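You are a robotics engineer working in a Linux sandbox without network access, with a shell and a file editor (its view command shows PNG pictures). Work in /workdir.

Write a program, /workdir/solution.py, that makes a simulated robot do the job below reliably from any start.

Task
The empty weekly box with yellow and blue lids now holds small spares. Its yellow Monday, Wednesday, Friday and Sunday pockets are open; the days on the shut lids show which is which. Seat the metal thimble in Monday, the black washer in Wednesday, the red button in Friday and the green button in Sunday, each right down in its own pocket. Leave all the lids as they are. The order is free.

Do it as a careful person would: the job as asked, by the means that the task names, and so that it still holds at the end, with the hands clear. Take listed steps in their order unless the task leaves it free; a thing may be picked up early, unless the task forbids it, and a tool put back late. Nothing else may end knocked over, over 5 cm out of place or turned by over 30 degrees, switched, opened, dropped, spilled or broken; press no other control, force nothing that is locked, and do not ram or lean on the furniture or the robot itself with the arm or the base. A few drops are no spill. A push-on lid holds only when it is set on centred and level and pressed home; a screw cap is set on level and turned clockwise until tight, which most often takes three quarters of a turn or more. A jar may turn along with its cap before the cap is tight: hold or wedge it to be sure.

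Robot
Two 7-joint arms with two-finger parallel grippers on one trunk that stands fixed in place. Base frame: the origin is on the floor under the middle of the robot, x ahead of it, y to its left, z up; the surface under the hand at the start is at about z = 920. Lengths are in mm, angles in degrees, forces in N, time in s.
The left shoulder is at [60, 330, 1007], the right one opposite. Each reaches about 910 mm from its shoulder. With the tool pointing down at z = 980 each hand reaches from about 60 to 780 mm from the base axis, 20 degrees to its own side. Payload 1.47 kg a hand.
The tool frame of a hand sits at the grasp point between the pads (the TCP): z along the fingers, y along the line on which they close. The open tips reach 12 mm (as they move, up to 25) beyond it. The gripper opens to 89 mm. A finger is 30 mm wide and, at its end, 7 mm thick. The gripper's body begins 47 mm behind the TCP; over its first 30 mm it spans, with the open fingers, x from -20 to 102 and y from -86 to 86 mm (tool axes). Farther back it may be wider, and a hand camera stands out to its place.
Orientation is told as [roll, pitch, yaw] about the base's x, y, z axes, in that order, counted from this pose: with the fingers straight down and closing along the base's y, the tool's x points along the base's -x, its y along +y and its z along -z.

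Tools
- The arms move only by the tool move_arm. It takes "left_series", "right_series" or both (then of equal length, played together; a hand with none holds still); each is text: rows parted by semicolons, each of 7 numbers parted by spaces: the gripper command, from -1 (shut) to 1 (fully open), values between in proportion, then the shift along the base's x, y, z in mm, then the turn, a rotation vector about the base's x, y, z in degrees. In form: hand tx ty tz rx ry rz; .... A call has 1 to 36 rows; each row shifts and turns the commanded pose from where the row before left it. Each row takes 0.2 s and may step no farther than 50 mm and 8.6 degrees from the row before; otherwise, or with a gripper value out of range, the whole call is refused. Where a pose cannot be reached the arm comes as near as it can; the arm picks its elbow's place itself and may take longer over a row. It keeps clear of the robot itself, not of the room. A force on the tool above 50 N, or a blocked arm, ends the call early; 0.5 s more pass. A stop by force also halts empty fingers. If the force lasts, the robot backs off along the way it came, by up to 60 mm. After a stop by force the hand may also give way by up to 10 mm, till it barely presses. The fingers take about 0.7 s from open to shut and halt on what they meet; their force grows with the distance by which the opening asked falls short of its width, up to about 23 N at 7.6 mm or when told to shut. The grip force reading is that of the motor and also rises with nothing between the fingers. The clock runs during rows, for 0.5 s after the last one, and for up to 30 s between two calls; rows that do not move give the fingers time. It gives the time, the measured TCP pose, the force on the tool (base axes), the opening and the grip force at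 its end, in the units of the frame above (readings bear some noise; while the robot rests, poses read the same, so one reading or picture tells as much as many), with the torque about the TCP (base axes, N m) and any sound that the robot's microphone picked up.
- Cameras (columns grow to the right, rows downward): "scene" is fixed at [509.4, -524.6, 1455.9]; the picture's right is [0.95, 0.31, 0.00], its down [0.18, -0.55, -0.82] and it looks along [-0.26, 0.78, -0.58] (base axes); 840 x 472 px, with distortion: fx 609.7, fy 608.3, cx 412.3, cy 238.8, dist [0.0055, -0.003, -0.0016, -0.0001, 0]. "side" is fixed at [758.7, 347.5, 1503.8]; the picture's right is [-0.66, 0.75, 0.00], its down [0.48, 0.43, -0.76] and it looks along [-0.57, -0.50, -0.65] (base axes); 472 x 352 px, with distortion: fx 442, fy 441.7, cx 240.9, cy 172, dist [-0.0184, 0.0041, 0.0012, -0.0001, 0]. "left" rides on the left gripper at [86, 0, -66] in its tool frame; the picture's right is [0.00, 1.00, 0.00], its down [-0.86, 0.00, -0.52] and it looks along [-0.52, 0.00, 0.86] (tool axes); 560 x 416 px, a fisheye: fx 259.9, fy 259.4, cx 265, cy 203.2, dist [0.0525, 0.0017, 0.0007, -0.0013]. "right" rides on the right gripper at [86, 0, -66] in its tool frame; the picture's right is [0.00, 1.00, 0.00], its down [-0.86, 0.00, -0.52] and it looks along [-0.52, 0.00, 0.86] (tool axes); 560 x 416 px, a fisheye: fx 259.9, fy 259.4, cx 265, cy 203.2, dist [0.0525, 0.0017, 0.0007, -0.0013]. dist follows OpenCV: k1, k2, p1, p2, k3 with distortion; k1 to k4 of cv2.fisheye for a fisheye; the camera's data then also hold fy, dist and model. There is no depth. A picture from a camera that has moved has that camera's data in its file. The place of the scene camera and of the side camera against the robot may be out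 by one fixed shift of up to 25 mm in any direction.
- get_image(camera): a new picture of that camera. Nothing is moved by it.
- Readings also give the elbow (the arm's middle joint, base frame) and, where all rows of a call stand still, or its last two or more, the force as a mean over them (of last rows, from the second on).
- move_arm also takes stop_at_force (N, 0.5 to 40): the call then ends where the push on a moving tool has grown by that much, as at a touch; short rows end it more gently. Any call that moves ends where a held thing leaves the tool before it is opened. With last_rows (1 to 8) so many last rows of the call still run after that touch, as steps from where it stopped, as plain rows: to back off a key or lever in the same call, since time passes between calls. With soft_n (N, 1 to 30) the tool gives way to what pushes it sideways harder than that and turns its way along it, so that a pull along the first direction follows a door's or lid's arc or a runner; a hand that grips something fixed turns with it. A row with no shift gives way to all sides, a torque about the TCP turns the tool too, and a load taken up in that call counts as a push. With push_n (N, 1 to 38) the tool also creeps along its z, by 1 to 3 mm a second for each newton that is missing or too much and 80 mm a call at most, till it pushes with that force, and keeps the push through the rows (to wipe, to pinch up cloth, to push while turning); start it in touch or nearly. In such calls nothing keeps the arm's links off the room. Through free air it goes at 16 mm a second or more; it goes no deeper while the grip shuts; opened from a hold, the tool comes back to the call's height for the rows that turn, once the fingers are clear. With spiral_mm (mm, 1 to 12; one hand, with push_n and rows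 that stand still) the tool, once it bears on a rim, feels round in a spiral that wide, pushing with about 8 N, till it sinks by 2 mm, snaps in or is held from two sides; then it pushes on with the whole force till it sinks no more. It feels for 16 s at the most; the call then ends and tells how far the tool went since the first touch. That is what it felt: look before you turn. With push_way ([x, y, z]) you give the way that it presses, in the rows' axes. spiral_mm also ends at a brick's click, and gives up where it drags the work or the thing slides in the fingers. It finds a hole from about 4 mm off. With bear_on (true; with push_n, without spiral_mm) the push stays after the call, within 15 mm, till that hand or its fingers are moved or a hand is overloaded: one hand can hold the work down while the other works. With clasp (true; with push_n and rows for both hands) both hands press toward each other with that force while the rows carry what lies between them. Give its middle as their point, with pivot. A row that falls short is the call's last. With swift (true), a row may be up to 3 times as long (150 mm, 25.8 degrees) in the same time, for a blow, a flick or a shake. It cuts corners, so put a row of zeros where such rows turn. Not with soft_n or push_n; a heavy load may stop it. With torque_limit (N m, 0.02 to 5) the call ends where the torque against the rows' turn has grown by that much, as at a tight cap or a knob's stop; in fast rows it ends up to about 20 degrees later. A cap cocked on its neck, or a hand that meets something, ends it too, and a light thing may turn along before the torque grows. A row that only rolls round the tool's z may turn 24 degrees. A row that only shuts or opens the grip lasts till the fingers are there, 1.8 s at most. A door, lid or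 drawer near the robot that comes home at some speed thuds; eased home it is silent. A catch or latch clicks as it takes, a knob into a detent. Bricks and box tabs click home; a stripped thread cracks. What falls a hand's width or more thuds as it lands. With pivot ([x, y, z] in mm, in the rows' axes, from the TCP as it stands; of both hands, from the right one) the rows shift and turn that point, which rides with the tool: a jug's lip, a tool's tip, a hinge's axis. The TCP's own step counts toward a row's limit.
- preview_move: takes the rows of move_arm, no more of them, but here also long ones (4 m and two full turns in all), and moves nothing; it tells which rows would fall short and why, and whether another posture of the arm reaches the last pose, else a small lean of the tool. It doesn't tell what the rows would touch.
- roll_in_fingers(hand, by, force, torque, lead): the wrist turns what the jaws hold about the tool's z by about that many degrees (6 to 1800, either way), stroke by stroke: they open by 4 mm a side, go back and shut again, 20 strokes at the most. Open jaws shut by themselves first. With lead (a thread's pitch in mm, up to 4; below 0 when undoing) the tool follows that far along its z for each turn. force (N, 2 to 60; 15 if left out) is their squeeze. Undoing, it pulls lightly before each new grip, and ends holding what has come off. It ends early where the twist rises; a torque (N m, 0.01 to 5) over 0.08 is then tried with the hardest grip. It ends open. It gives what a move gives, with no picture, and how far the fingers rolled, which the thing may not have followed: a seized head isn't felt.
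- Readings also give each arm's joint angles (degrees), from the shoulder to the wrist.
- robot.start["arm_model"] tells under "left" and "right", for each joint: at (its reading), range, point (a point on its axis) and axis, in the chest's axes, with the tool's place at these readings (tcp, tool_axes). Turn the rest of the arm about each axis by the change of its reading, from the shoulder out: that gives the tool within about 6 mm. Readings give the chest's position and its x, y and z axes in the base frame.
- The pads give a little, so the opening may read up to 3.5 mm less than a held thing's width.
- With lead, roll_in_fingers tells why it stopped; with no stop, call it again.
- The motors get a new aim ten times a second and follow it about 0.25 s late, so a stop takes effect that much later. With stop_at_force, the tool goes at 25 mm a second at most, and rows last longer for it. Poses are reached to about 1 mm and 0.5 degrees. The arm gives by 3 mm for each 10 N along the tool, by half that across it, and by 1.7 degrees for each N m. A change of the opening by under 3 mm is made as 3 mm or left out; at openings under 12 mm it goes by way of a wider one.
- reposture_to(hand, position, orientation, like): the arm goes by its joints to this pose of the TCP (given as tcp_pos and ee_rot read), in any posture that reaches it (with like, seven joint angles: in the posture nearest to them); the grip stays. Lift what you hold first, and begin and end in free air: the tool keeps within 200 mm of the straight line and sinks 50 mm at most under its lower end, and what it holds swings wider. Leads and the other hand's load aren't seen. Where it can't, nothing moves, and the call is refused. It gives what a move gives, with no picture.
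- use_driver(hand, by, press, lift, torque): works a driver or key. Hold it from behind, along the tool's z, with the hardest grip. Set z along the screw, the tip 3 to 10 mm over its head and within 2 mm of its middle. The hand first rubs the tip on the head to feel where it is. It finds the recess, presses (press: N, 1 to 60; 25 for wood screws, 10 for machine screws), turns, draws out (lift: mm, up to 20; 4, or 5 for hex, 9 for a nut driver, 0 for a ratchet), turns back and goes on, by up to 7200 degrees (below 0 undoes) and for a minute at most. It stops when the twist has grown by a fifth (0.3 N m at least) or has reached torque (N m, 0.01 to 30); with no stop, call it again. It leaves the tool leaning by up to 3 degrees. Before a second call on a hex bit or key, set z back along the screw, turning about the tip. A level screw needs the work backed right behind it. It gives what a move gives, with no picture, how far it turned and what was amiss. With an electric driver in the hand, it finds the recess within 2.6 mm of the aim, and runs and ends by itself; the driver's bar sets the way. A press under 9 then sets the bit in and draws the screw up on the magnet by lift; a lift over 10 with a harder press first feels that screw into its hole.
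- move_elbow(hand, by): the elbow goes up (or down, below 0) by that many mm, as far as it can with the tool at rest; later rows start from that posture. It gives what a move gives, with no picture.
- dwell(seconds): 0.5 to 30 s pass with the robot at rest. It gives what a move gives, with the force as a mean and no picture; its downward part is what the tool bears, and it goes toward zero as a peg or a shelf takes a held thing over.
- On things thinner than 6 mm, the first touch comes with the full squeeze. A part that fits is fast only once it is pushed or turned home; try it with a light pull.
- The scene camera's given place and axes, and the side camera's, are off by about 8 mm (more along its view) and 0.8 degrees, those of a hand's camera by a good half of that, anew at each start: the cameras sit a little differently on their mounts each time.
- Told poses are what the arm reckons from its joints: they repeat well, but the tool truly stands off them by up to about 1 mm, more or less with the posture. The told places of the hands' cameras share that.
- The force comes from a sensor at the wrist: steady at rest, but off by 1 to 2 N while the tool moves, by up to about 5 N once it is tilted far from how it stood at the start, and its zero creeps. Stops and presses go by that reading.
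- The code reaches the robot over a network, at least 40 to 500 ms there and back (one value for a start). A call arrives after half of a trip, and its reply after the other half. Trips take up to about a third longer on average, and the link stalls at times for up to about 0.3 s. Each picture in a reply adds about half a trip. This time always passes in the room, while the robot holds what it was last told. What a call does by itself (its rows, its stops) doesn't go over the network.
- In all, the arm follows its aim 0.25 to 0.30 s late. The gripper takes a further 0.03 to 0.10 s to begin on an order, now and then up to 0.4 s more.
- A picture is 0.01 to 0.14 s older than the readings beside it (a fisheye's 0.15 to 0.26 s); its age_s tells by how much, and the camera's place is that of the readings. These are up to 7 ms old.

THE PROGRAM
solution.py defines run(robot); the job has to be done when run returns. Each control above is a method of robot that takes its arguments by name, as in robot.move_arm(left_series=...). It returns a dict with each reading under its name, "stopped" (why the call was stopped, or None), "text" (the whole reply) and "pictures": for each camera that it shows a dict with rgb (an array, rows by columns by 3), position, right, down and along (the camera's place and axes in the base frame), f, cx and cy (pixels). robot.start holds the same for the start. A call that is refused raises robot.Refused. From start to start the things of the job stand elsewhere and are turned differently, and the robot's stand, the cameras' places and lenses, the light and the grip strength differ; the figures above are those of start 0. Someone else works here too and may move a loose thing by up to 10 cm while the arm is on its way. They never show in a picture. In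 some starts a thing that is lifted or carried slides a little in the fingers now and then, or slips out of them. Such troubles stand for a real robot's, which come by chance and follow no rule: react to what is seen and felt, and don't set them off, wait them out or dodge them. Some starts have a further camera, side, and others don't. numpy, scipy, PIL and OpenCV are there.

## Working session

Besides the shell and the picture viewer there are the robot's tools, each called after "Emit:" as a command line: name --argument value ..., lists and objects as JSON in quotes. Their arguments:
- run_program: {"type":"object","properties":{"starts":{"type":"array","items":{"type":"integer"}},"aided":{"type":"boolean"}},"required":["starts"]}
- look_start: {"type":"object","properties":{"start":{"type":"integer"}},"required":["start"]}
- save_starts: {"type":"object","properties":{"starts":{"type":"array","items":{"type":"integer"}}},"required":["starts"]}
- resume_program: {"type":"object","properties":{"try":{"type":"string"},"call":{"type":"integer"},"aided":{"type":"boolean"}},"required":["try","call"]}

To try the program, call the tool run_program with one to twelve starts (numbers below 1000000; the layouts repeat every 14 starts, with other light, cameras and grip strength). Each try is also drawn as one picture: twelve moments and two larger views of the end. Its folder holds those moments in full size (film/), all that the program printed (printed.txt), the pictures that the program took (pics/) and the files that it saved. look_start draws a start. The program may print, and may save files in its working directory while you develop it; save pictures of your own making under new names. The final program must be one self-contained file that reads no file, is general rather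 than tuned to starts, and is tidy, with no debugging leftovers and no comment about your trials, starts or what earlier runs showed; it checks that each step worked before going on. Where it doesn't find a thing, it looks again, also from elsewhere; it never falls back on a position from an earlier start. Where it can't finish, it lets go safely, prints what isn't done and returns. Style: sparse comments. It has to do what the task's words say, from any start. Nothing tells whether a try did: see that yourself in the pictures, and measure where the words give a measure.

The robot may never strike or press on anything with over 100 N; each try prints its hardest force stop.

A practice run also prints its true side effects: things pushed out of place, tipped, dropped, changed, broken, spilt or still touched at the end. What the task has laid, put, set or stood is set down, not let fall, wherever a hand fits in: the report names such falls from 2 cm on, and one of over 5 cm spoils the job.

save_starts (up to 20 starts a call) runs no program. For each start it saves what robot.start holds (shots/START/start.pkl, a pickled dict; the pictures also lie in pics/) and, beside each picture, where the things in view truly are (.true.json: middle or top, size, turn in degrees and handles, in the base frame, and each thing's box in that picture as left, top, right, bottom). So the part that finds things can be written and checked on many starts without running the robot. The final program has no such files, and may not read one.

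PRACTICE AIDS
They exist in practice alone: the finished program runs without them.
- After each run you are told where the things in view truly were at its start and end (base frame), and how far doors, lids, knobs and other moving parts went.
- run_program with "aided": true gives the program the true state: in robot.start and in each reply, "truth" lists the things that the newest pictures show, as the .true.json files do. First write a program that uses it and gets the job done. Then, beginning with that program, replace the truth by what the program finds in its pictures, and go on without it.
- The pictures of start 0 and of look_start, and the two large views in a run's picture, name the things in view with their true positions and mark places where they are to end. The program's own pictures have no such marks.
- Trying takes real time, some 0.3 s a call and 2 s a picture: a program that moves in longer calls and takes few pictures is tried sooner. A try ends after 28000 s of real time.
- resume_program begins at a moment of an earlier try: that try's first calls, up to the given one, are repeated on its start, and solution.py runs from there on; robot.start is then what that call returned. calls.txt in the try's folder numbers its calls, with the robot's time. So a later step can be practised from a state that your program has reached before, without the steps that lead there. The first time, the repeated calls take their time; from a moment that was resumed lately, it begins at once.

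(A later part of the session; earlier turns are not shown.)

```bash
cd /workdir/dev && cat ctl.py && cat devlog.py
```

```text
# ---------------------------------------------------------------- the arms

SHOULDERS = {"left": np.array([60.0, 330.0]), "right": np.array([60.0, -330.0])}
EASY_REACH = 600.0
FULL_OPENING, PICK_OPENING, SHUT_OPENING = 88.8, 38.0, 5.0


class Setback(Exception):
    """A step did not work out."""


def require(condition, otherwise):
    if not condition:
        raise Setback(otherwise)


class Arm:
    def __init__(self, robot, side):
        self.robot, self.side = robot, side
        self.outward = 1 if side == "left" else -1
        self.mount = np.zeros(6)
        self.asked_opening = FULL_OPENING
        self.read(robot.start)
        self.aim = self.tcp

    def read(self, reply):
        self.tcp = np.array(reply[f"{self.side}_tcp_pos"], float)
        self.attitude = Rotation.from_euler("xyz", reply[f"{self.side}_ee_rot"], degrees=True)
        self.force = np.array(reply[f"{self.side}_force"], float)
        self.opening = reply[f"{self.side}_width"]

    def holds(self):
        return self.asked_opening == SHUT_OPENING and self.opening > SHUT_OPENING + 5

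    def distance(self, points):
        return max(np.linalg.norm(point[:2] - SHOULDERS[self.side]) for point in points)

    def series(self, to, yaw, pitch, step):
        shift, spin = to - self.aim, np.zeros(3)
        if yaw is not None:
            attitude = Rotation.from_euler("yz", [pitch, yaw], degrees=True)
            spin = (attitude * self.attitude.inv()).as_rotvec(degrees=True)
        count = min(math.ceil(max(np.linalg.norm(shift) / step, np.linalg.norm(spin) / 8, 1)), 35)
        grip = 2 * self.asked_opening / FULL_OPENING - 1
        rows = [[grip, *shift / count, *spin / count]] * count + [[grip] + [0] * 6]
        return {f"{self.side}_series": ";".join(" ".join(f"{value:.4f}" for value in row) for row in rows)}

    def reaches(self, to, yaw):
        return "fall short" not in self.robot.preview_move(**self.series(to, yaw, 0, 40))["text"]

    def send(self, to, yaw=None, pitch=0, step=40, **stops):
        """Moves in a straight line. Gives whether it got there without a stop."""
        reply = self.robot.move_arm(**self.series(to, yaw, pitch, step), **stops)
        self.read(reply)
        arrived = reply["stopped"] is None and np.linalg.norm(self.tcp - to) < 4
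        # Counting half of each miss takes out the arm's steady offset without chasing its play.
        self.aim = (to + self.tcp) / 2 if arrived else self.tcp
        return arrived

    def move(self, to, yaw=None, **how):
        require(self.send(to, yaw, **how), f"the {self.side} hand was stopped on its way")

    def settle(self, to, yaw):
        for _ in range(4):
            self.move(to, yaw, step=3, stop_at_force=3)
            if np.linalg.norm((self.tcp - to)[:2]) < 0.6:
                return

    def lower(self, z, force):
        """Creeps down to a height. Gives whether it touched something first."""
        return not self.send(np.array([*self.aim[:2], z]), step=1, stop_at_force=force)

    def rise(self, z):
        if self.tcp[2] < z - 5:
            self.send(np.array([*self.aim[:2], z]), step=25)

    def grip(self, opening):
        self.asked_opening = opening
        self.send(self.aim)

    def look(self):
        picture = self.robot.get_image(camera=self.side)["pictures"][self.side]
        return View(picture, self.mount, self.tcp, self.attitude.as_matrix() @ np.diag([-1, 1, -1]), self.opening)

    def park(self):
        place = np.array([300, self.outward * 380, COUNTER_Z + 230])
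        if np.linalg.norm(self.tcp - place) > 10:
            self.rise(COUNTER_Z + 180)
            self.asked_opening = FULL_OPENING
            self.send(place, 0)


# ---------------------------------------------------------------- planning a grip

def heading_of(yaw):
    return turn(yaw)[:, 0]


def footprint(tcp, yaw, thick, margin=0.0):
    """Points on the counter's level under both fingers, opened for a pick."""
    along = np.linspace(-1, 1, 9) * (FINGER_HALF_WIDTH + margin)
    across = PICK_OPENING / 2 + np.linspace(0, thick + margin, 5)
    return tcp + cuboid(along, np.r_[across, -across], [0]) @ turn(yaw).T


def gap_to(points, middle, half):
    beyond = np.abs(points[:, :2] - middle) - half
    return (np.linalg.norm(np.maximum(beyond, 0), axis=1) + np.minimum(beyond.max(1), 0)).min()


def room_for_fingers(box, tcp, yaw):
    """The least gap between the fingers, with their tips on the counter, and the box or its open lids."""
    gaps = []
    for low, _, thick in FINGER:
        points = to_box(box, footprint(tcp, yaw, thick))
        gaps.append(gap_to(points, (-4.5, 0), (4, BOX_HALF[1])))
        if low <= SHUT_TOP:
            gaps.append(gap_to(points, (0, 0), BOX_HALF))
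    return min(gaps)


def grip_yaws(arm, view, box, spot):
    """The yaws at which the fingers fit round a thing, the best first."""
    counter = view.cues(spot.point)["counter"]
    rated = []
    for yaw in box[3] + arm.outward * np.arange(-30, 150, 15):
        tcp = spot.point - AHEAD * heading_of(yaw)
        room = room_for_fingers(box, tcp, yaw)
        px = view.project(footprint(tcp, yaw, FINGER[1][2], margin=4))
        clutter = np.mean((1 - sample(counter, px)) * view.shows(px))
        askew = 0 if spot.heading is None else abs(math.sin(math.radians(yaw - spot.heading)))
        if room > 1:
            rated.append((min(room, 9) / 6 - 3 * clutter - 3 * askew - abs(yaw - box[3]) / 200, yaw))
    return [yaw for _, yaw in sorted(rated, reverse=True)]


# ---------------------------------------------------------------- the job

# Heights over the counter: of the TCP for looking, of a carried thing's foot, of the fingertips for letting go.
SURVEY_HEIGHT, HOVER_HEIGHT, LOW_HEIGHT, CARRY_HEIGHT, RELEASE_HEIGHT = 180.0, 100.0, 55.0, 38.0, 21.6
LANE_U, LANE_V = -85.0, 155.0
# Places of the TCP in the box's frame, with v and yaw counted toward the arm's own side.
CALIBRATION_POSES = ((-31, 20, 100, -30, 0), (-31, 20, 100, 60, 0), (-51, 20, 110, 0, -20), (-60, 60, 180, 0, 0))
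SURVEY_PLACES = ((-60, 60), (-170, 40), (-130, 240), (20, 220))
ATTEMPTS = 6


class Job:
    def __init__(self, robot):
        self.arms = [Arm(robot, side) for side in SHOULDERS]
        self.arm = None
        self.box = None
        self.box_views = None
        self.handled = set()
        self.way_back = []
        self.counter_z = COUNTER_Z
        self.foot_below_tips = 0.0

    def sight_box(self):
        """Gets a first idea of the box's pose, from where the hands stand or else from a sweep over the counter."""
        for place in (None, (480, 60), (600, 60), (380, 60), (480, 280)):
            for arm in self.arms:
                if place is not None:
                    self.park_all_but(arm)
                    arm.send(np.array([place[0], arm.outward * place[1], COUNTER_Z + 230]), 0)
                box = find_box(arm.look(), None, free_height=True)
                if box is not None:
                    self.box = np.array([*box[:2], COUNTER_Z, box[3]])
                    return
        raise Setback("the box was not found")

    def park_all_but(self, arm):
        for other in self.arms:
            if other is not arm:
                other.park()

    def hand_over_to(self, arm):
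        """Makes an arm the working one, and learns from views of the box how its camera really sits."""
        if arm is self.arm:
            return
        self.arm = None
        self.park_all_but(arm)
        arm.mount, views, boxes = np.zeros(6), [], []
        for u, v, h, yaw, pitch in CALIBRATION_POSES:
            arm.send(to_room(self.box, [u, arm.outward * v, h]), self.box[3] + arm.outward * yaw, pitch)
            view = arm.look()
            box = find_box(view, self.box, free_height=True)
            if box is not None:
                views.append(view)
                boxes.append(box)
        result = calibrate(views, boxes) if len(views) >= 3 else None
        if result is None:
            self.box = None
            raise Setback(f"the {arm.side} camera's views of the box don't agree")
        arm.mount, self.box = result
        self.arm, self.box_views = arm, (views, boxes)

    def note_counter(self, z):
        """Takes the counter's felt height, which also pins down the camera's place better than sight alone."""
        self.counter_z = z
        result = calibrate(*self.box_views, felt_z=z)
        if result is not None:
            self.arm.mount, self.box[2] = result[0], z

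    def arm_for(self, *points):
        if self.arm is not None and self.arm.distance(points) < EASY_REACH:
            return self.arm
        return min(self.arms, key=lambda arm: arm.distance(points))

    def look(self):
        """A view from the working hand. The box's pose is brought up to date if the view shows it."""
        view = self.arm.look()
        box = find_box(view, self.box)
        if box is not None:
            self.box = box
        return view

    def find(self, view, thing, centre, half):
        return find_thing(view, thing, self.box, centre, half, may_lie=thing in self.handled)

    def sightings(self, thing):
        """Surveys the counter from place after place, and yields the spots where the thing seems to show."""
        first = self.arm or self.arm_for(pocket_of(self.box, thing))
        for arm in sorted(self.arms, key=lambda arm: arm is not first):
            for u, v in SURVEY_PLACES:
                self.hand_over_to(arm)
                arm.asked_opening = FULL_OPENING
                arm.send(to_room(self.box, [u, arm.outward * v, SURVEY_HEIGHT]), self.box[3])
                view = self.look()
                spot = self.find(view, thing, to_room(self.box, [-80, 0, 0]), (220, 400))
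                if spot is not None:
                    yield spot

    def hover_over(self, thing):
        """Brings the working hand over the thing, following it if it is moved. Gives the view and its spot."""
        for spot in self.sightings(thing):
            for _ in range(4):
                self.hand_over_to(self.arm_for(spot.point, pocket_of(self.box, thing)))
                self.arm.asked_opening = PICK_OPENING
                self.arm.send(spot.point + HOVER_HEIGHT * UP, self.box[3])
                view = self.look()
                spot, before = self.find(view, thing, spot.point, (130, 130)), spot
                if spot is None:
                    break
                if np.linalg.norm(spot.point - before.point) < 25:
                    return view, spot
        raise Setback("it was not found")

    def approach(self, thing):
        """Brings the open fingers just over the thing, turned so that they fit. Gives its spot and their yaw."""
        view, spot = self.hover_over(thing)
        arm = self.arm
        yaw = next((yaw for yaw in grip_yaws(arm, view, self.box, spot)
                    if arm.reaches(spot.point + LOW_HEIGHT * UP, yaw)), None)
        require(yaw is not None, "there is no room for the fingers round it")
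        tcp = spot.point - AHEAD * heading_of(yaw)
        arm.move(tcp + HOVER_HEIGHT * UP, yaw)
        arm.move(tcp + LOW_HEIGHT * UP, yaw, step=5, stop_at_force=4)
        view = arm.look()
        if view.without(self.box).shows(inner_pixels(view, thing, spot)).mean() < 0.9:
            return spot, yaw
        seen = self.find(view, thing, spot.point, (20, 20))
        require(seen is not None and np.linalg.norm(seen.point - spot.point) < 7, "it is no longer where it was seen")
        return seen, yaw

    def take(self, thing):
        """Feels for the counter with the fingertips, backs off to the thing's grip height and shuts on it."""
        spot, yaw = self.approach(thing)
        arm, reach = self.arm, tip_reach(PICK_OPENING)
        arm.move(spot.point - AHEAD * heading_of(yaw) + (reach + 5) * UP, yaw, step=5, stop_at_force=4)
        require(arm.lower(self.box[2] + reach - 5, 2.5), "the counter was not felt")
        self.note_counter(arm.tcp[2] - reach)
        self.foot_below_tips = thing.grip_at if spot.heading is None else 2.0
        grasp = np.array([*arm.aim[:2], self.tcp_z(self.foot_below_tips, thing.width)])
        arm.move(grasp, yaw)
        self.handled.add(thing)
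        self.way_back = [(grasp, yaw)]
        arm.grip(SHUT_OPENING)
        least = thing.width - (4.5 if thing is THIMBLE else 1.5)
        require(least < arm.opening < thing.width + 2.5 and arm.force[2] < 3, "the grip did not sit right")

    def tcp_z(self, tip_height, opening):
        return self.counter_z + tip_height + tip_reach(opening)

    def carry(self, u, v, yaw):
        arm = self.arm
        to = to_room(self.box, [u, v, 0])
        to[2] = self.tcp_z(CARRY_HEIGHT + self.foot_below_tips, arm.opening)
        arrived = arm.send(to, yaw, step=20)
        require(arm.holds(), "it slipped out of the fingers")
        require(arrived, "the hand was stopped while carrying it")
        self.way_back.append((to, yaw))

    def bring_before_pocket(self, thing):
        """Carries the thing low and round the box, so that a slip drops it neither far nor into another pocket."""
        grasp, yaw = self.way_back[0]
        u, v, _ = to_box(self.box, grasp)
        self.carry(u, v, yaw)
        if u > -BOX_HALF[0]:
            v = math.copysign(max(abs(v), LANE_V), v)
            self.carry(u, v, yaw)
        if u > LANE_U:
            self.carry(LANE_U, v, yaw)
        self.carry(LANE_U, OPEN_V[thing.day], self.box[3])

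    def refit_box(self):
        view = self.arm.look()
        box = fit_box(view, self.box, fewest_lids=2)
        require(box is not None, "the box is no longer where it was seen")
        self.box = box
        return view

    def put_in(self, thing):
        arm, v = self.arm, OPEN_V[thing.day]
        self.bring_before_pocket(thing)
        view = self.refit_box()
        offset = None if thing is THIMBLE else held_offset(view, thing, self.box)
        ahead, beside = (AHEAD, 0) if offset is None else offset
        require(ahead > 1.5, "it sits too far back in the fingers")
        u, v = POCKET_U - max(ahead + 1, 5), v - beside
        if abs(to_box(self.box, arm.tcp)[1] - v) > 4:
            self.carry(LANE_U, v, self.box[3])
        self.carry(u, v, self.box[3])
        self.refit_box()
        release_z = self.tcp_z(RELEASE_HEIGHT, arm.opening)
        arm.settle(np.array([*to_room(self.box, [u, v, 0])[:2], release_z + 5]), self.box[3])
        if arm.lower(release_z, 2):
            require(arm.tcp[2] < release_z + 2, "it met something above the pocket")
        arm.grip(arm.opening + 6)
        arm.move(arm.aim - 5 * heading_of(self.box[3]) + 55 * UP, step=20)

    def back_off(self):
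        """Sets a held thing down where it was taken from, and lifts the hand clear."""
        arm = self.arm
        if arm is None:
            return
        if arm.holds():
            for to, yaw in self.way_back[:0:-1]:
                arm.send(to, yaw, step=20)
            arm.send(*self.way_back[0], step=4, stop_at_force=3)
            arm.grip(PICK_OPENING)
        arm.rise(self.counter_z + HOVER_HEIGHT)

    def is_seated(self, thing):
        self.hand_over_to(self.arm_for(pocket_of(self.box, thing)))
        for u in (15, -5):
            self.arm.asked_opening = FULL_OPENING
            self.arm.rise(self.box[2] + HOVER_HEIGHT)
            self.arm.send(to_room(self.box, [u, OPEN_V[thing.day], HOVER_HEIGHT]), self.box[3])
            if in_pocket(self.look(), thing, self.box):
                return True
        return False

    def seat(self, thing):
        for attempt in range(ATTEMPTS + 1):
            try:
                if self.box is None:
                    self.sight_box()
                if thing in self.handled and self.is_seated(thing):
                    return True
                if attempt < ATTEMPTS:
                    self.take(thing)
                    self.put_in(thing)
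            except Setback as setback:
                print(f"{thing.name}: {setback}")
                self.back_off()
        return False


def run(robot):
    job, left = Job(robot), list(THINGS)
    try:
        for thing in THINGS:
            if job.seat(thing):
                left.remove(thing)
    except robot.Refused as refusal:
        print(f"The robot refused a move: {refusal}")
        job.back_off()
    job.park_all_but(None)
    for thing in left:
        print(f"Not done: the {thing.name} is not seated in {thing.day}.")
    if not left:
        print("All four things are seated.")


# ---- dev logging
import pickle as _pk, traceback as _tb
_OUT = open('out.txt', 'w'); _LOG = []
def _say(*a): print(*a, file=_OUT, flush=True)
np.set_printoptions(precision=1, suppress=True, linewidth=200)
def _wrap(name, fmt):
    f = globals()[name]
    def g(*a, **k):
        r = f(*a, **k); _say('   ', name, fmt(a, r)); return r
    globals()[name] = g
_wrap('find_box', lambda a, r: r)
_wrap('fit_box', lambda a, r: r if r is not None else 'None')
_wrap('calibrate', lambda a, r: (len(a[0]), r))
_wrap('find_thing', lambda a, r: (a[1].name, r and (r.point, round(r.score, 2), r.heading)))
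_wrap('in_pocket', lambda a, r: (a[1].name, r))
_wrap('held_offset', lambda a, r: r)
_wrap('grip_yaws', lambda a, r: np.array(r))
_send, _look, _run, _print = Arm.send, Arm.look, run, print
def _s(self, to, yaw=None, pitch=0, step=40, **k):
    r = _send(self, to, yaw, pitch, step, **k)
    _say(_tb.extract_stack()[-2].name, _tb.extract_stack()[-3].name, self.side[0], _T.get('time_s'), self.tcp, 'err', self.tcp - to, 'yaw', yaw if yaw is None else round(yaw, 1), 'F', self.force, 'w', self.opening, '' if r else 'STOP ' + str(_T.get('stopped'))[:70], *[l for l in _T['text'].split('\n') if 'sound' in l or 'heard' in l])
    return r
def _l(self):
    v = _look(self)
    _LOG.append(dict(hand=self.side, tag=_tb.extract_stack()[-3].name + '/' + _tb.extract_stack()[-2].name, pic=_T['pic'], mount=self.mount, tcp=v.tcp, axes=v.tool_axes, opening=v.opening, box=_J[0].box, truth=_T.get('truth')))
    _say('  PIC', len(_LOG) - 1, _LOG[-1]['tag']); return v
Arm.send, Arm.look = _s, _l
_T, _J = {}, []
_init = Job.__init__
def _i(self, robot): _init(self, robot); _J.append(self)
Job.__init__ = _i
class _Spy:
    def __init__(s, r): s.r = r
    def __getattr__(s, n): return getattr(s.r, n)
    def move_arm(s, **k): r = s.r.move_arm(**k); _T.update(r); return r
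    def get_image(s, camera): r = s.r.get_image(camera=camera); _T['pic'] = r['pictures'][camera]; _T['truth'] = r.get('truth'); return r
_back = Job.back_off
def _b(self): _say('SETBACK', _tb.format_exc().strip().split('\n')[-1]); _back(self)
Job.back_off = _b
def run(robot):
    try: _run(_Spy(robot))
    finally: _pk.dump(_LOG, open('views.pkl', 'wb'))
```

View /workdir/start0/pics/000_scene.png

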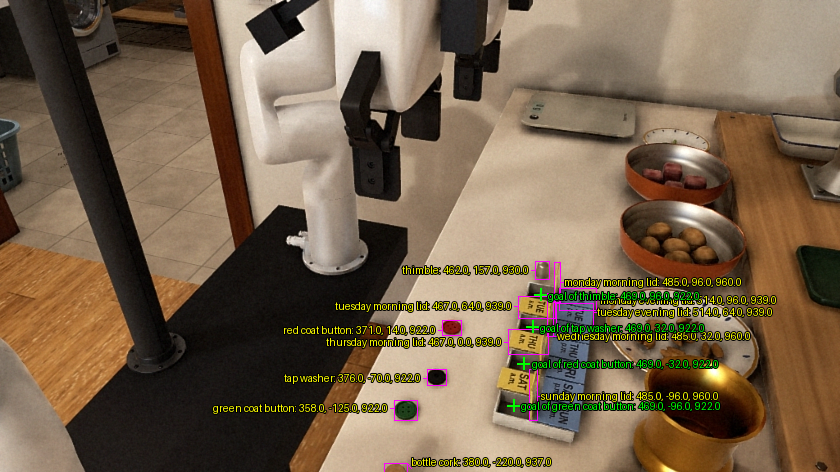

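```bash
cd /workdir && ls; ls tries 2>/dev/null; ls shots; cd dev; cat marg.py slid.py pics.py t_all.py common.py exp.py exp2.py
```

```text
__pycache__
dev
pics
runs
shots
solution.py
start0
summ.py
0
1
10
11
12
13
2
3
4
5
6
7
8
9
import sys,re,glob,numpy as np
num=lambda s:[float(x) for x in re.findall(r'-?\d+\.?\d*',s)]
for pat in sys.argv[1:]:
  for d in sorted(glob.glob('/workdir/runs/'+pat+'*')):
    o=d.split('/')[-1]+': '
    for l in open(d+'/out.txt'):
        if 'calibrate' in l:
            n=num(l); o+=('| cal%d z%.1f '%(n[0],n[9]-920) if not prev.startswith('lower') else '') if len(n)>5 else '| calFAIL '
        elif l.startswith('lower take'): o+='(t%.1f'%(num(l)[3]-944.06)
        elif l.startswith('grip take'): o+=' w%.1f F%.1f'%(num(l)[10],num(l)[9])
        elif 'held_offset' in l: o+=' '+re.sub(r'\s+',' ',l.split('held_offset')[1].strip())
        elif l.startswith('lower put_in'): o+=' r%.1f%s'%(num(l)[3]-945,'!' if 'STOP' in l else '')
        elif 'in_pocket' in l: o+=') ' if 'True' in l else ' NOTIN) '
        elif 'SETBACK' in l: o+=' <<'+l.split(':')[-1].strip()+'>> '
        elif 'find_box None' in l: o+='_'
        elif 'find_thing' in l and 'None)\n' in l[-6:]: o+='?'
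        elif 'STOP' in l: o+=' STOP:'+l.split()[0]+' '
        prev=l
    print(o)
import sys,re,glob
for pat in sys.argv[1:]:
  for d in sorted(glob.glob('/workdir/runs/'+pat+'*')):
    o=d.split('/')[-1]+': '; w0=None
    for l in open(d+'/out.txt'):
        m=re.search(r' [lr] (\d+\.\d) .* w (\d+\.\d)',l)
        if not m: continue
        t,w=map(float,m.groups())
        if l.startswith('grip take'): w0,t0=w,t; o+='[%.1f'%w; continue
        if w0 is None: continue
        if l.startswith('grip'): o+=' %.0fs] '%(t-t0); w0=None
        elif abs(w-w0)>0.25:
            o+=' ->%.1f@%.1f'%(w,t-t0); w0=w
            if w<10: o+='] '; w0=None
    print(o)
import pickle,sys,cv2,glob
from mont import montage
d=sys.argv[1] if '/' in sys.argv[1] else sorted(glob.glob('/workdir/runs/*_start'+sys.argv[1]))[-1]
L=pickle.load(open(d+'/views.pkl','rb')); ims=[]
for i in map(int,sys.argv[3:]):
    im=L[i]['pic']['rgb'].copy(); cv2.putText(im,f"{i} {L[i]['tag']}",(120,15),0,.5,(0,255,255),1); ims.append(im)
montage(ims,int(sys.argv[2]),'/tmp/a.png')
from common import *
cal=pickle.load(open('cal.pkl','rb'))
R={}
def rec(k,sp,P,tag):
    if sp is None: print('MISS',k,tag); return
    e=(sp.point-P)[:2]
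    if np.linalg.norm(e)>6: print('BAD',k,tag,e,sp.score); return
    R.setdefault(k,[]).append((*e,sp.score))
for d in RUNS[1:]:
    D=runlog(d)
    for e in D:
        c=cal[d,e['hand']]; v=mkview(e,c[0]); box=c[1]
        for th in V.THINGS:
            P=np.array(e['truth'][TN[th.name]]['centre']); inbox=(abs(V.to_box(box,P)[:2])<V.BOX_HALF).all()
            if e['tag']=='survey':
                sp=V.find_thing(v,th,box,box[:2]-[80,0],(220,400))
                if inbox:
                    if sp: print('FALSE',d,th.name,sp)
                else: rec((th.name,'survey'),sp,P,d)
            if e['tag'] in('hover','low') and np.linalg.norm((P-v.tcp)[:2])<15:
                rec((th.name,e['tag']),V.find_thing(v,th,box,P,(130,130) if e['tag']=='hover' else (30,30)),P,d)
            if e['tag']=='check' and abs(V.pocket_of(box,th)[1]-v.tcp[1])<80 and V.in_pocket(v,th,box)!=inbox: print('POCKET',d,e['i'],th.name,inbox)
for k,r in R.items(): r=np.array(r); print(k,len(r),r[:,:2].mean(0),r[:,:2].std(0),'%.2f'%r[:,2].min())
for s in range(14):
    st,T=shot(s); v=mkview(dict(hand='left',rep=st,pic=st['pictures']['left'])); box=V.find_box(v,None,True)
    if box is None: print(s,'nobox'); continue
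    for th in V.THINGS: rec((th.name,'start'),V.find_thing(v,th,box,box[:2]-[80,0],(220,400)),np.array(T[TN[th.name]]['centre'])+(box-truebox(T))[:3],s)
from data import *
import importlib,sys,os
sys.path.insert(0,'/workdir')
V=importlib.import_module(os.environ.get('MOD','vis'))
def mkview(e,mount=np.zeros(6)):
    h=e['hand']; R=Rot.from_euler('xyz',e['rep'][h+'_ee_rot'],degrees=True).as_matrix()@np.diag([-1,1,-1])
    return V.View(e['pic'],mount,np.array(e['rep'][h+'_tcp_pos']),R,e['rep'][h+'_width'])
def truebox(T):
    c=(np.array(T['monday morning cell']['top'])+T['sunday morning cell']['top'])/2
    return np.array([c[0]+21,c[1],920,0.])
TN={'thimble':'thimble','black washer':'tap washer','red button':'red coat button','green button':'green coat button'}
np.set_printoptions(precision=1,suppress=True,linewidth=200)
import numpy as np
def run(robot):
    def mv(w,s,n=1,**k):
        r=robot.move_arm(right_series=';'.join(['%.4f '%(w/44.4-1)+s]*n),**k)
        p=robot.get_image(camera='right')
        t=[t for t in p['truth'] if t['name'].startswith('green coat')]
        t=t[0] if t else {}
        print(r['time_s'],'z',round(r['right_tcp_pos'][2]-945.6,1),'w',r['right_width'],r['right_finger_force'],np.round(np.array(t.get('centre',[0,0,0]))-r['right_tcp_pos'],1),t.get('tilt'),t.get('yaw'),(r['stopped'] or '')[30:50])
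        return t.get('tilt',0)<20 and r['right_finger_force']>3
    Z='0 0 0 0 0 0'
    bad=0
    for w,s,n in PLAN(Z):
        bad+= not mv(w,s,n)
        if bad>2: break
import numpy as np
def run(robot):
    last=[None]
    def mv(w,s,n=1,**k):
        r=robot.move_arm(**{H+'_series':';'.join(['%.4f '%(w/44.4-1)+s]*n)},**k)
        p=robot.get_image(camera=H)
        t=[t for t in p['truth'] if t['name'].startswith(NAME)]
        t=t[0] if t else {}
        st=np.r_[np.array(t.get('centre',[0,0,0]))-r[H+'_tcp_pos'],t.get('tilt',0)/2,r[H+'_width']*2,r[H+'_finger_force']/4]
        if last[0] is None or abs(st-last[0]).max()>1.2 or r['stopped']:
            print(r['time_s'],'z',r[H+'_tcp_pos'][2],'w',r[H+'_width'],r[H+'_finger_force'],st[:3].round(1),t.get('tilt'),t.get('yaw'),(r['stopped'] or '')[30:50]); last[0]=st
        return r[H+'_finger_force']>3
    Z='0 0 0 0 0 0'
    for w,s,n in PLAN(Z):
        if not mv(w,s,n): break
```

```bash
cd /workdir/runs && ls; for d in 009* 010* 011*; do echo == $d; cat $d/printed.txt | head -50; done; cd ../dev; python3 slid.py 008; python3 marg.py 008
```

```text
002_start0
003_start0
003_start2
004_start2
005_start1
005_start10
005_start3
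005_start8
006_start5
007_start0
007_start13
007_start19
007_start4
008_start101
008_start202
008_start303
008_start404
008_start505
008_start606
008_start707
008_start808
009_start606
010_start606
011_start606
== 009_start606
175.8 [ 580. -188.  946.] 24.4 27.9 [ -0.5  -5.7 -23.5] 0 117.0 
177.2 [ 580. -188.  948.] 24.4 28.2 [ -0.6  -5.9 -24.1] 0 117.0 
182.1 [ 580. -188.  948.] 24.4 28.0 [ -0.6  -5.9 -24.1] 0 117.0 
183.5 [ 580. -188.  955.] 23.9 0.1 [ -2.6  -5.8 -23.9] 60 104.0 
188.3 [ 580. -188.  957.] 4.0 20.4 [ -0.5  -6.  -24.9] 90 90.0 
== 010_start606
173.0 z 0.0 w 23.9 16.8 [ -0.4  -5.7 -23.6] 0 117.0 
174.8 z 8.5 w 22.5 0.1 [ 11.   -5.5 -32.1] 0 118.0  the held thing left
175.9 z 8.3 w 22.5 0.0 [ 11.1  -5.5 -31.9] 0 118.0 
176.9 z 8.3 w 22.5 0.1 [ 11.1  -5.5 -31.9] 0 118.0 
== 011_start606
29.8 z 953.2 w 16.4 27.7 [  5.7  -0.7 -22.2] 0 -52.0 
33.3 z 967.8 w 15.5 26.5 [  5.4  -0.8 -24.8] 0 -49.0 
47.4 z 968.3 w 15.5 26.6 [  5.   -0.6 -26.3] 0 -49.0 
49.4 z 968.0 w 15.5 26.5 [  5.5  -0.8 -25. ] 0 -49.0 
008_start101: [16.3 12s] [21.6 14s] [24.5 12s] [24.7 12s] 
008_start202: [16.4 11s] [22.1 10s] [24.4 10s] [24.4 10s] 
008_start303: [16.5 12s] [22.0 13s] [24.9 12s] [24.4 12s] 
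008_start404: [16.4 12s] [22.0 11s] [24.4 12s] [24.4 10s] 
008_start505: [16.3 14s] [21.7 11s] [24.3 10s] [24.3 9s] 
008_start606: [16.4 11s] [22.1 9s] [24.4 11s] [24.4 ->4.0@20.1] [24.4 ->5.2@1.3] [24.4 ->4.0@4.1] 
008_start707: [16.5 13s] [21.9 13s] [24.3 12s] [24.3 17s] [24.3 18s] [24.3 18s] [24.3 ->3.9@10.1] [24.3 19s] [24.3 19s] 
008_start808: [16.5 11s] [22.1 10s] [24.4 10s] [24.4 9s] 
008_start101: | cal4 z0.4 (t0.5 w16.3 F-0.2 r21.8) (t0.2 w21.6 F0.0 [ 7. -0.] r21.5) | cal4 z-1.3 (t0.5 w24.5 F0.3 [ 5.2 -0.2] r21.9) (t0.5 w24.7 F0.5 [ 5. -0.5] r22.2) 
008_start202: | cal4 z0.1 (t0.4 w16.4 F0.1 r22.3 NOTIN)  NOTIN) ????| cal4 z-2.8 ??| cal4 z2.4  STOP:hover_over _? STOP:rise | cal4 z-1.3 ? <<it was not found>> | cal4 z0.1 ) (t0.6 w22.1 F0.1 [6. 1.] r21.8) (t0.6 w24.4 F0.2 [5.5 1.5] r21.6) | cal4 z-2.4 (t0.1 w24.4 F0.0 [6.3 1.5] r22.3) 
008_start303: | cal4 z1.5 ?_(t0.3 w16.5 F-0.2 r21.8) _(t0.4 w22.0 F-0.3 [7.3 0.5] r22.1) (t0.3 w24.9 F0.1 [6. 0.5] r22.0) | cal4 z0.2 (t0.2 w24.4 F0.0 [ 5. -0.7] r21.9) 
008_start404: | cal4 z0.2 (t0.2 w16.4 F-0.2 r22.1) _? <<it is no longer where it was seen>> (t0.1 w22.0 F-0.2 [ 6. -0.5] r21.9) (t0.6 w24.4 F-0.2 [ 6. -0.2] r22.1) | cal4 z-0.1 (t0.8 w24.4 F-0.3 [ 5.2 -0.2] r22.2) 
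008_start505: | cal4 z0.2 (t-0.2 w16.3 F-0.2 r22.0) (t0.0 w21.7 F0.3 [ 6.2 -0.3] r22.2) (t0.0 w24.3 F0.2 [ 5.2 -0.5] r21.9) (t-0.1 w24.3 F0.2 [ 4.7 -0.2] r22.5)  STOP:rise 
008_start606: | cal4 z-0.6 (t0.4 w16.4 F0.1 r21.5) | cal4 z0.2 (t0.1 w22.1 F0.4 [6. 0.2] r21.9) (t0.1 w24.4 F0.2 [5.8 0.5] r22.2) (t0.3 w24.4 F0.2 [4.8 0.8] <<the box is no longer where it was seen>>  STOP:back_off  NOTIN)  NOTIN) (t0.5 w24.4 F0.6 STOP:carry  <<it slipped out of the fingers>>  NOTIN)  NOTIN) (t0.6 w24.4 F0.6 STOP:carry  <<it slipped out of the fingers>>  NOTIN)  NOTIN) ????| cal4 z0.2 ???? <<it was not found>> | cal4 z-0.5  NOTIN)  NOTIN) ????| cal4 z0.7 ???? <<it was not found>> | cal4 z-0.6  NOTIN)  NOTIN) ????| cal4 z0.5 ???? <<it was not found>> | cal4 z0.3  NOTIN)  NOTIN) 
008_start707: | cal4 z0.0 (t0.2 w16.5 F-0.2 r22.3) (t0.2 w21.9 F-0.1 [7.2 1. ] r21.8) (t0.2 w24.3 F0.3 [5.7 1.5] r21.9) | cal4 z-1.8 _(t0.2 w24.3 F-0.1 [6. 0.5] <<the box is no longer where it was seen>>  NOTIN)  NOTIN) _(t0.0 w24.3 F0.4 [4. 1.3] <<the box is no longer where it was seen>>  NOTIN)  NOTIN) _(t0.3 w24.3 F0.6 [5.5 1.3] <<the box is no longer where it was seen>>  NOTIN)  NOTIN) _(t0.3 w24.3 F0.9 [4.5 1. ] <<the box is no longer where it was seen>>  STOP:back_off  NOTIN)  NOTIN) (t0.0 w24.3 F1.0 [5.3 1. ] <<the box is no longer where it was seen>>  NOTIN)  NOTIN) (t0.3 w24.3 F1.1 [4.5 1.8] <<the box is no longer where it was seen>>  STOP:back_off  NOTIN)  NOTIN) 
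008_start808: | cal4 z-1.0 (t0.5 w16.5 F0.2 r22.5) (t0.3 w22.1 F0.5 [6. 0.2] r21.5) (t0.3 w24.4 F0.2 [5. 0.] r22.6) | cal4 z-1.1 (t-0.1 w24.4 F0.5 [ 4.7 -0.5] r21.5) 
```

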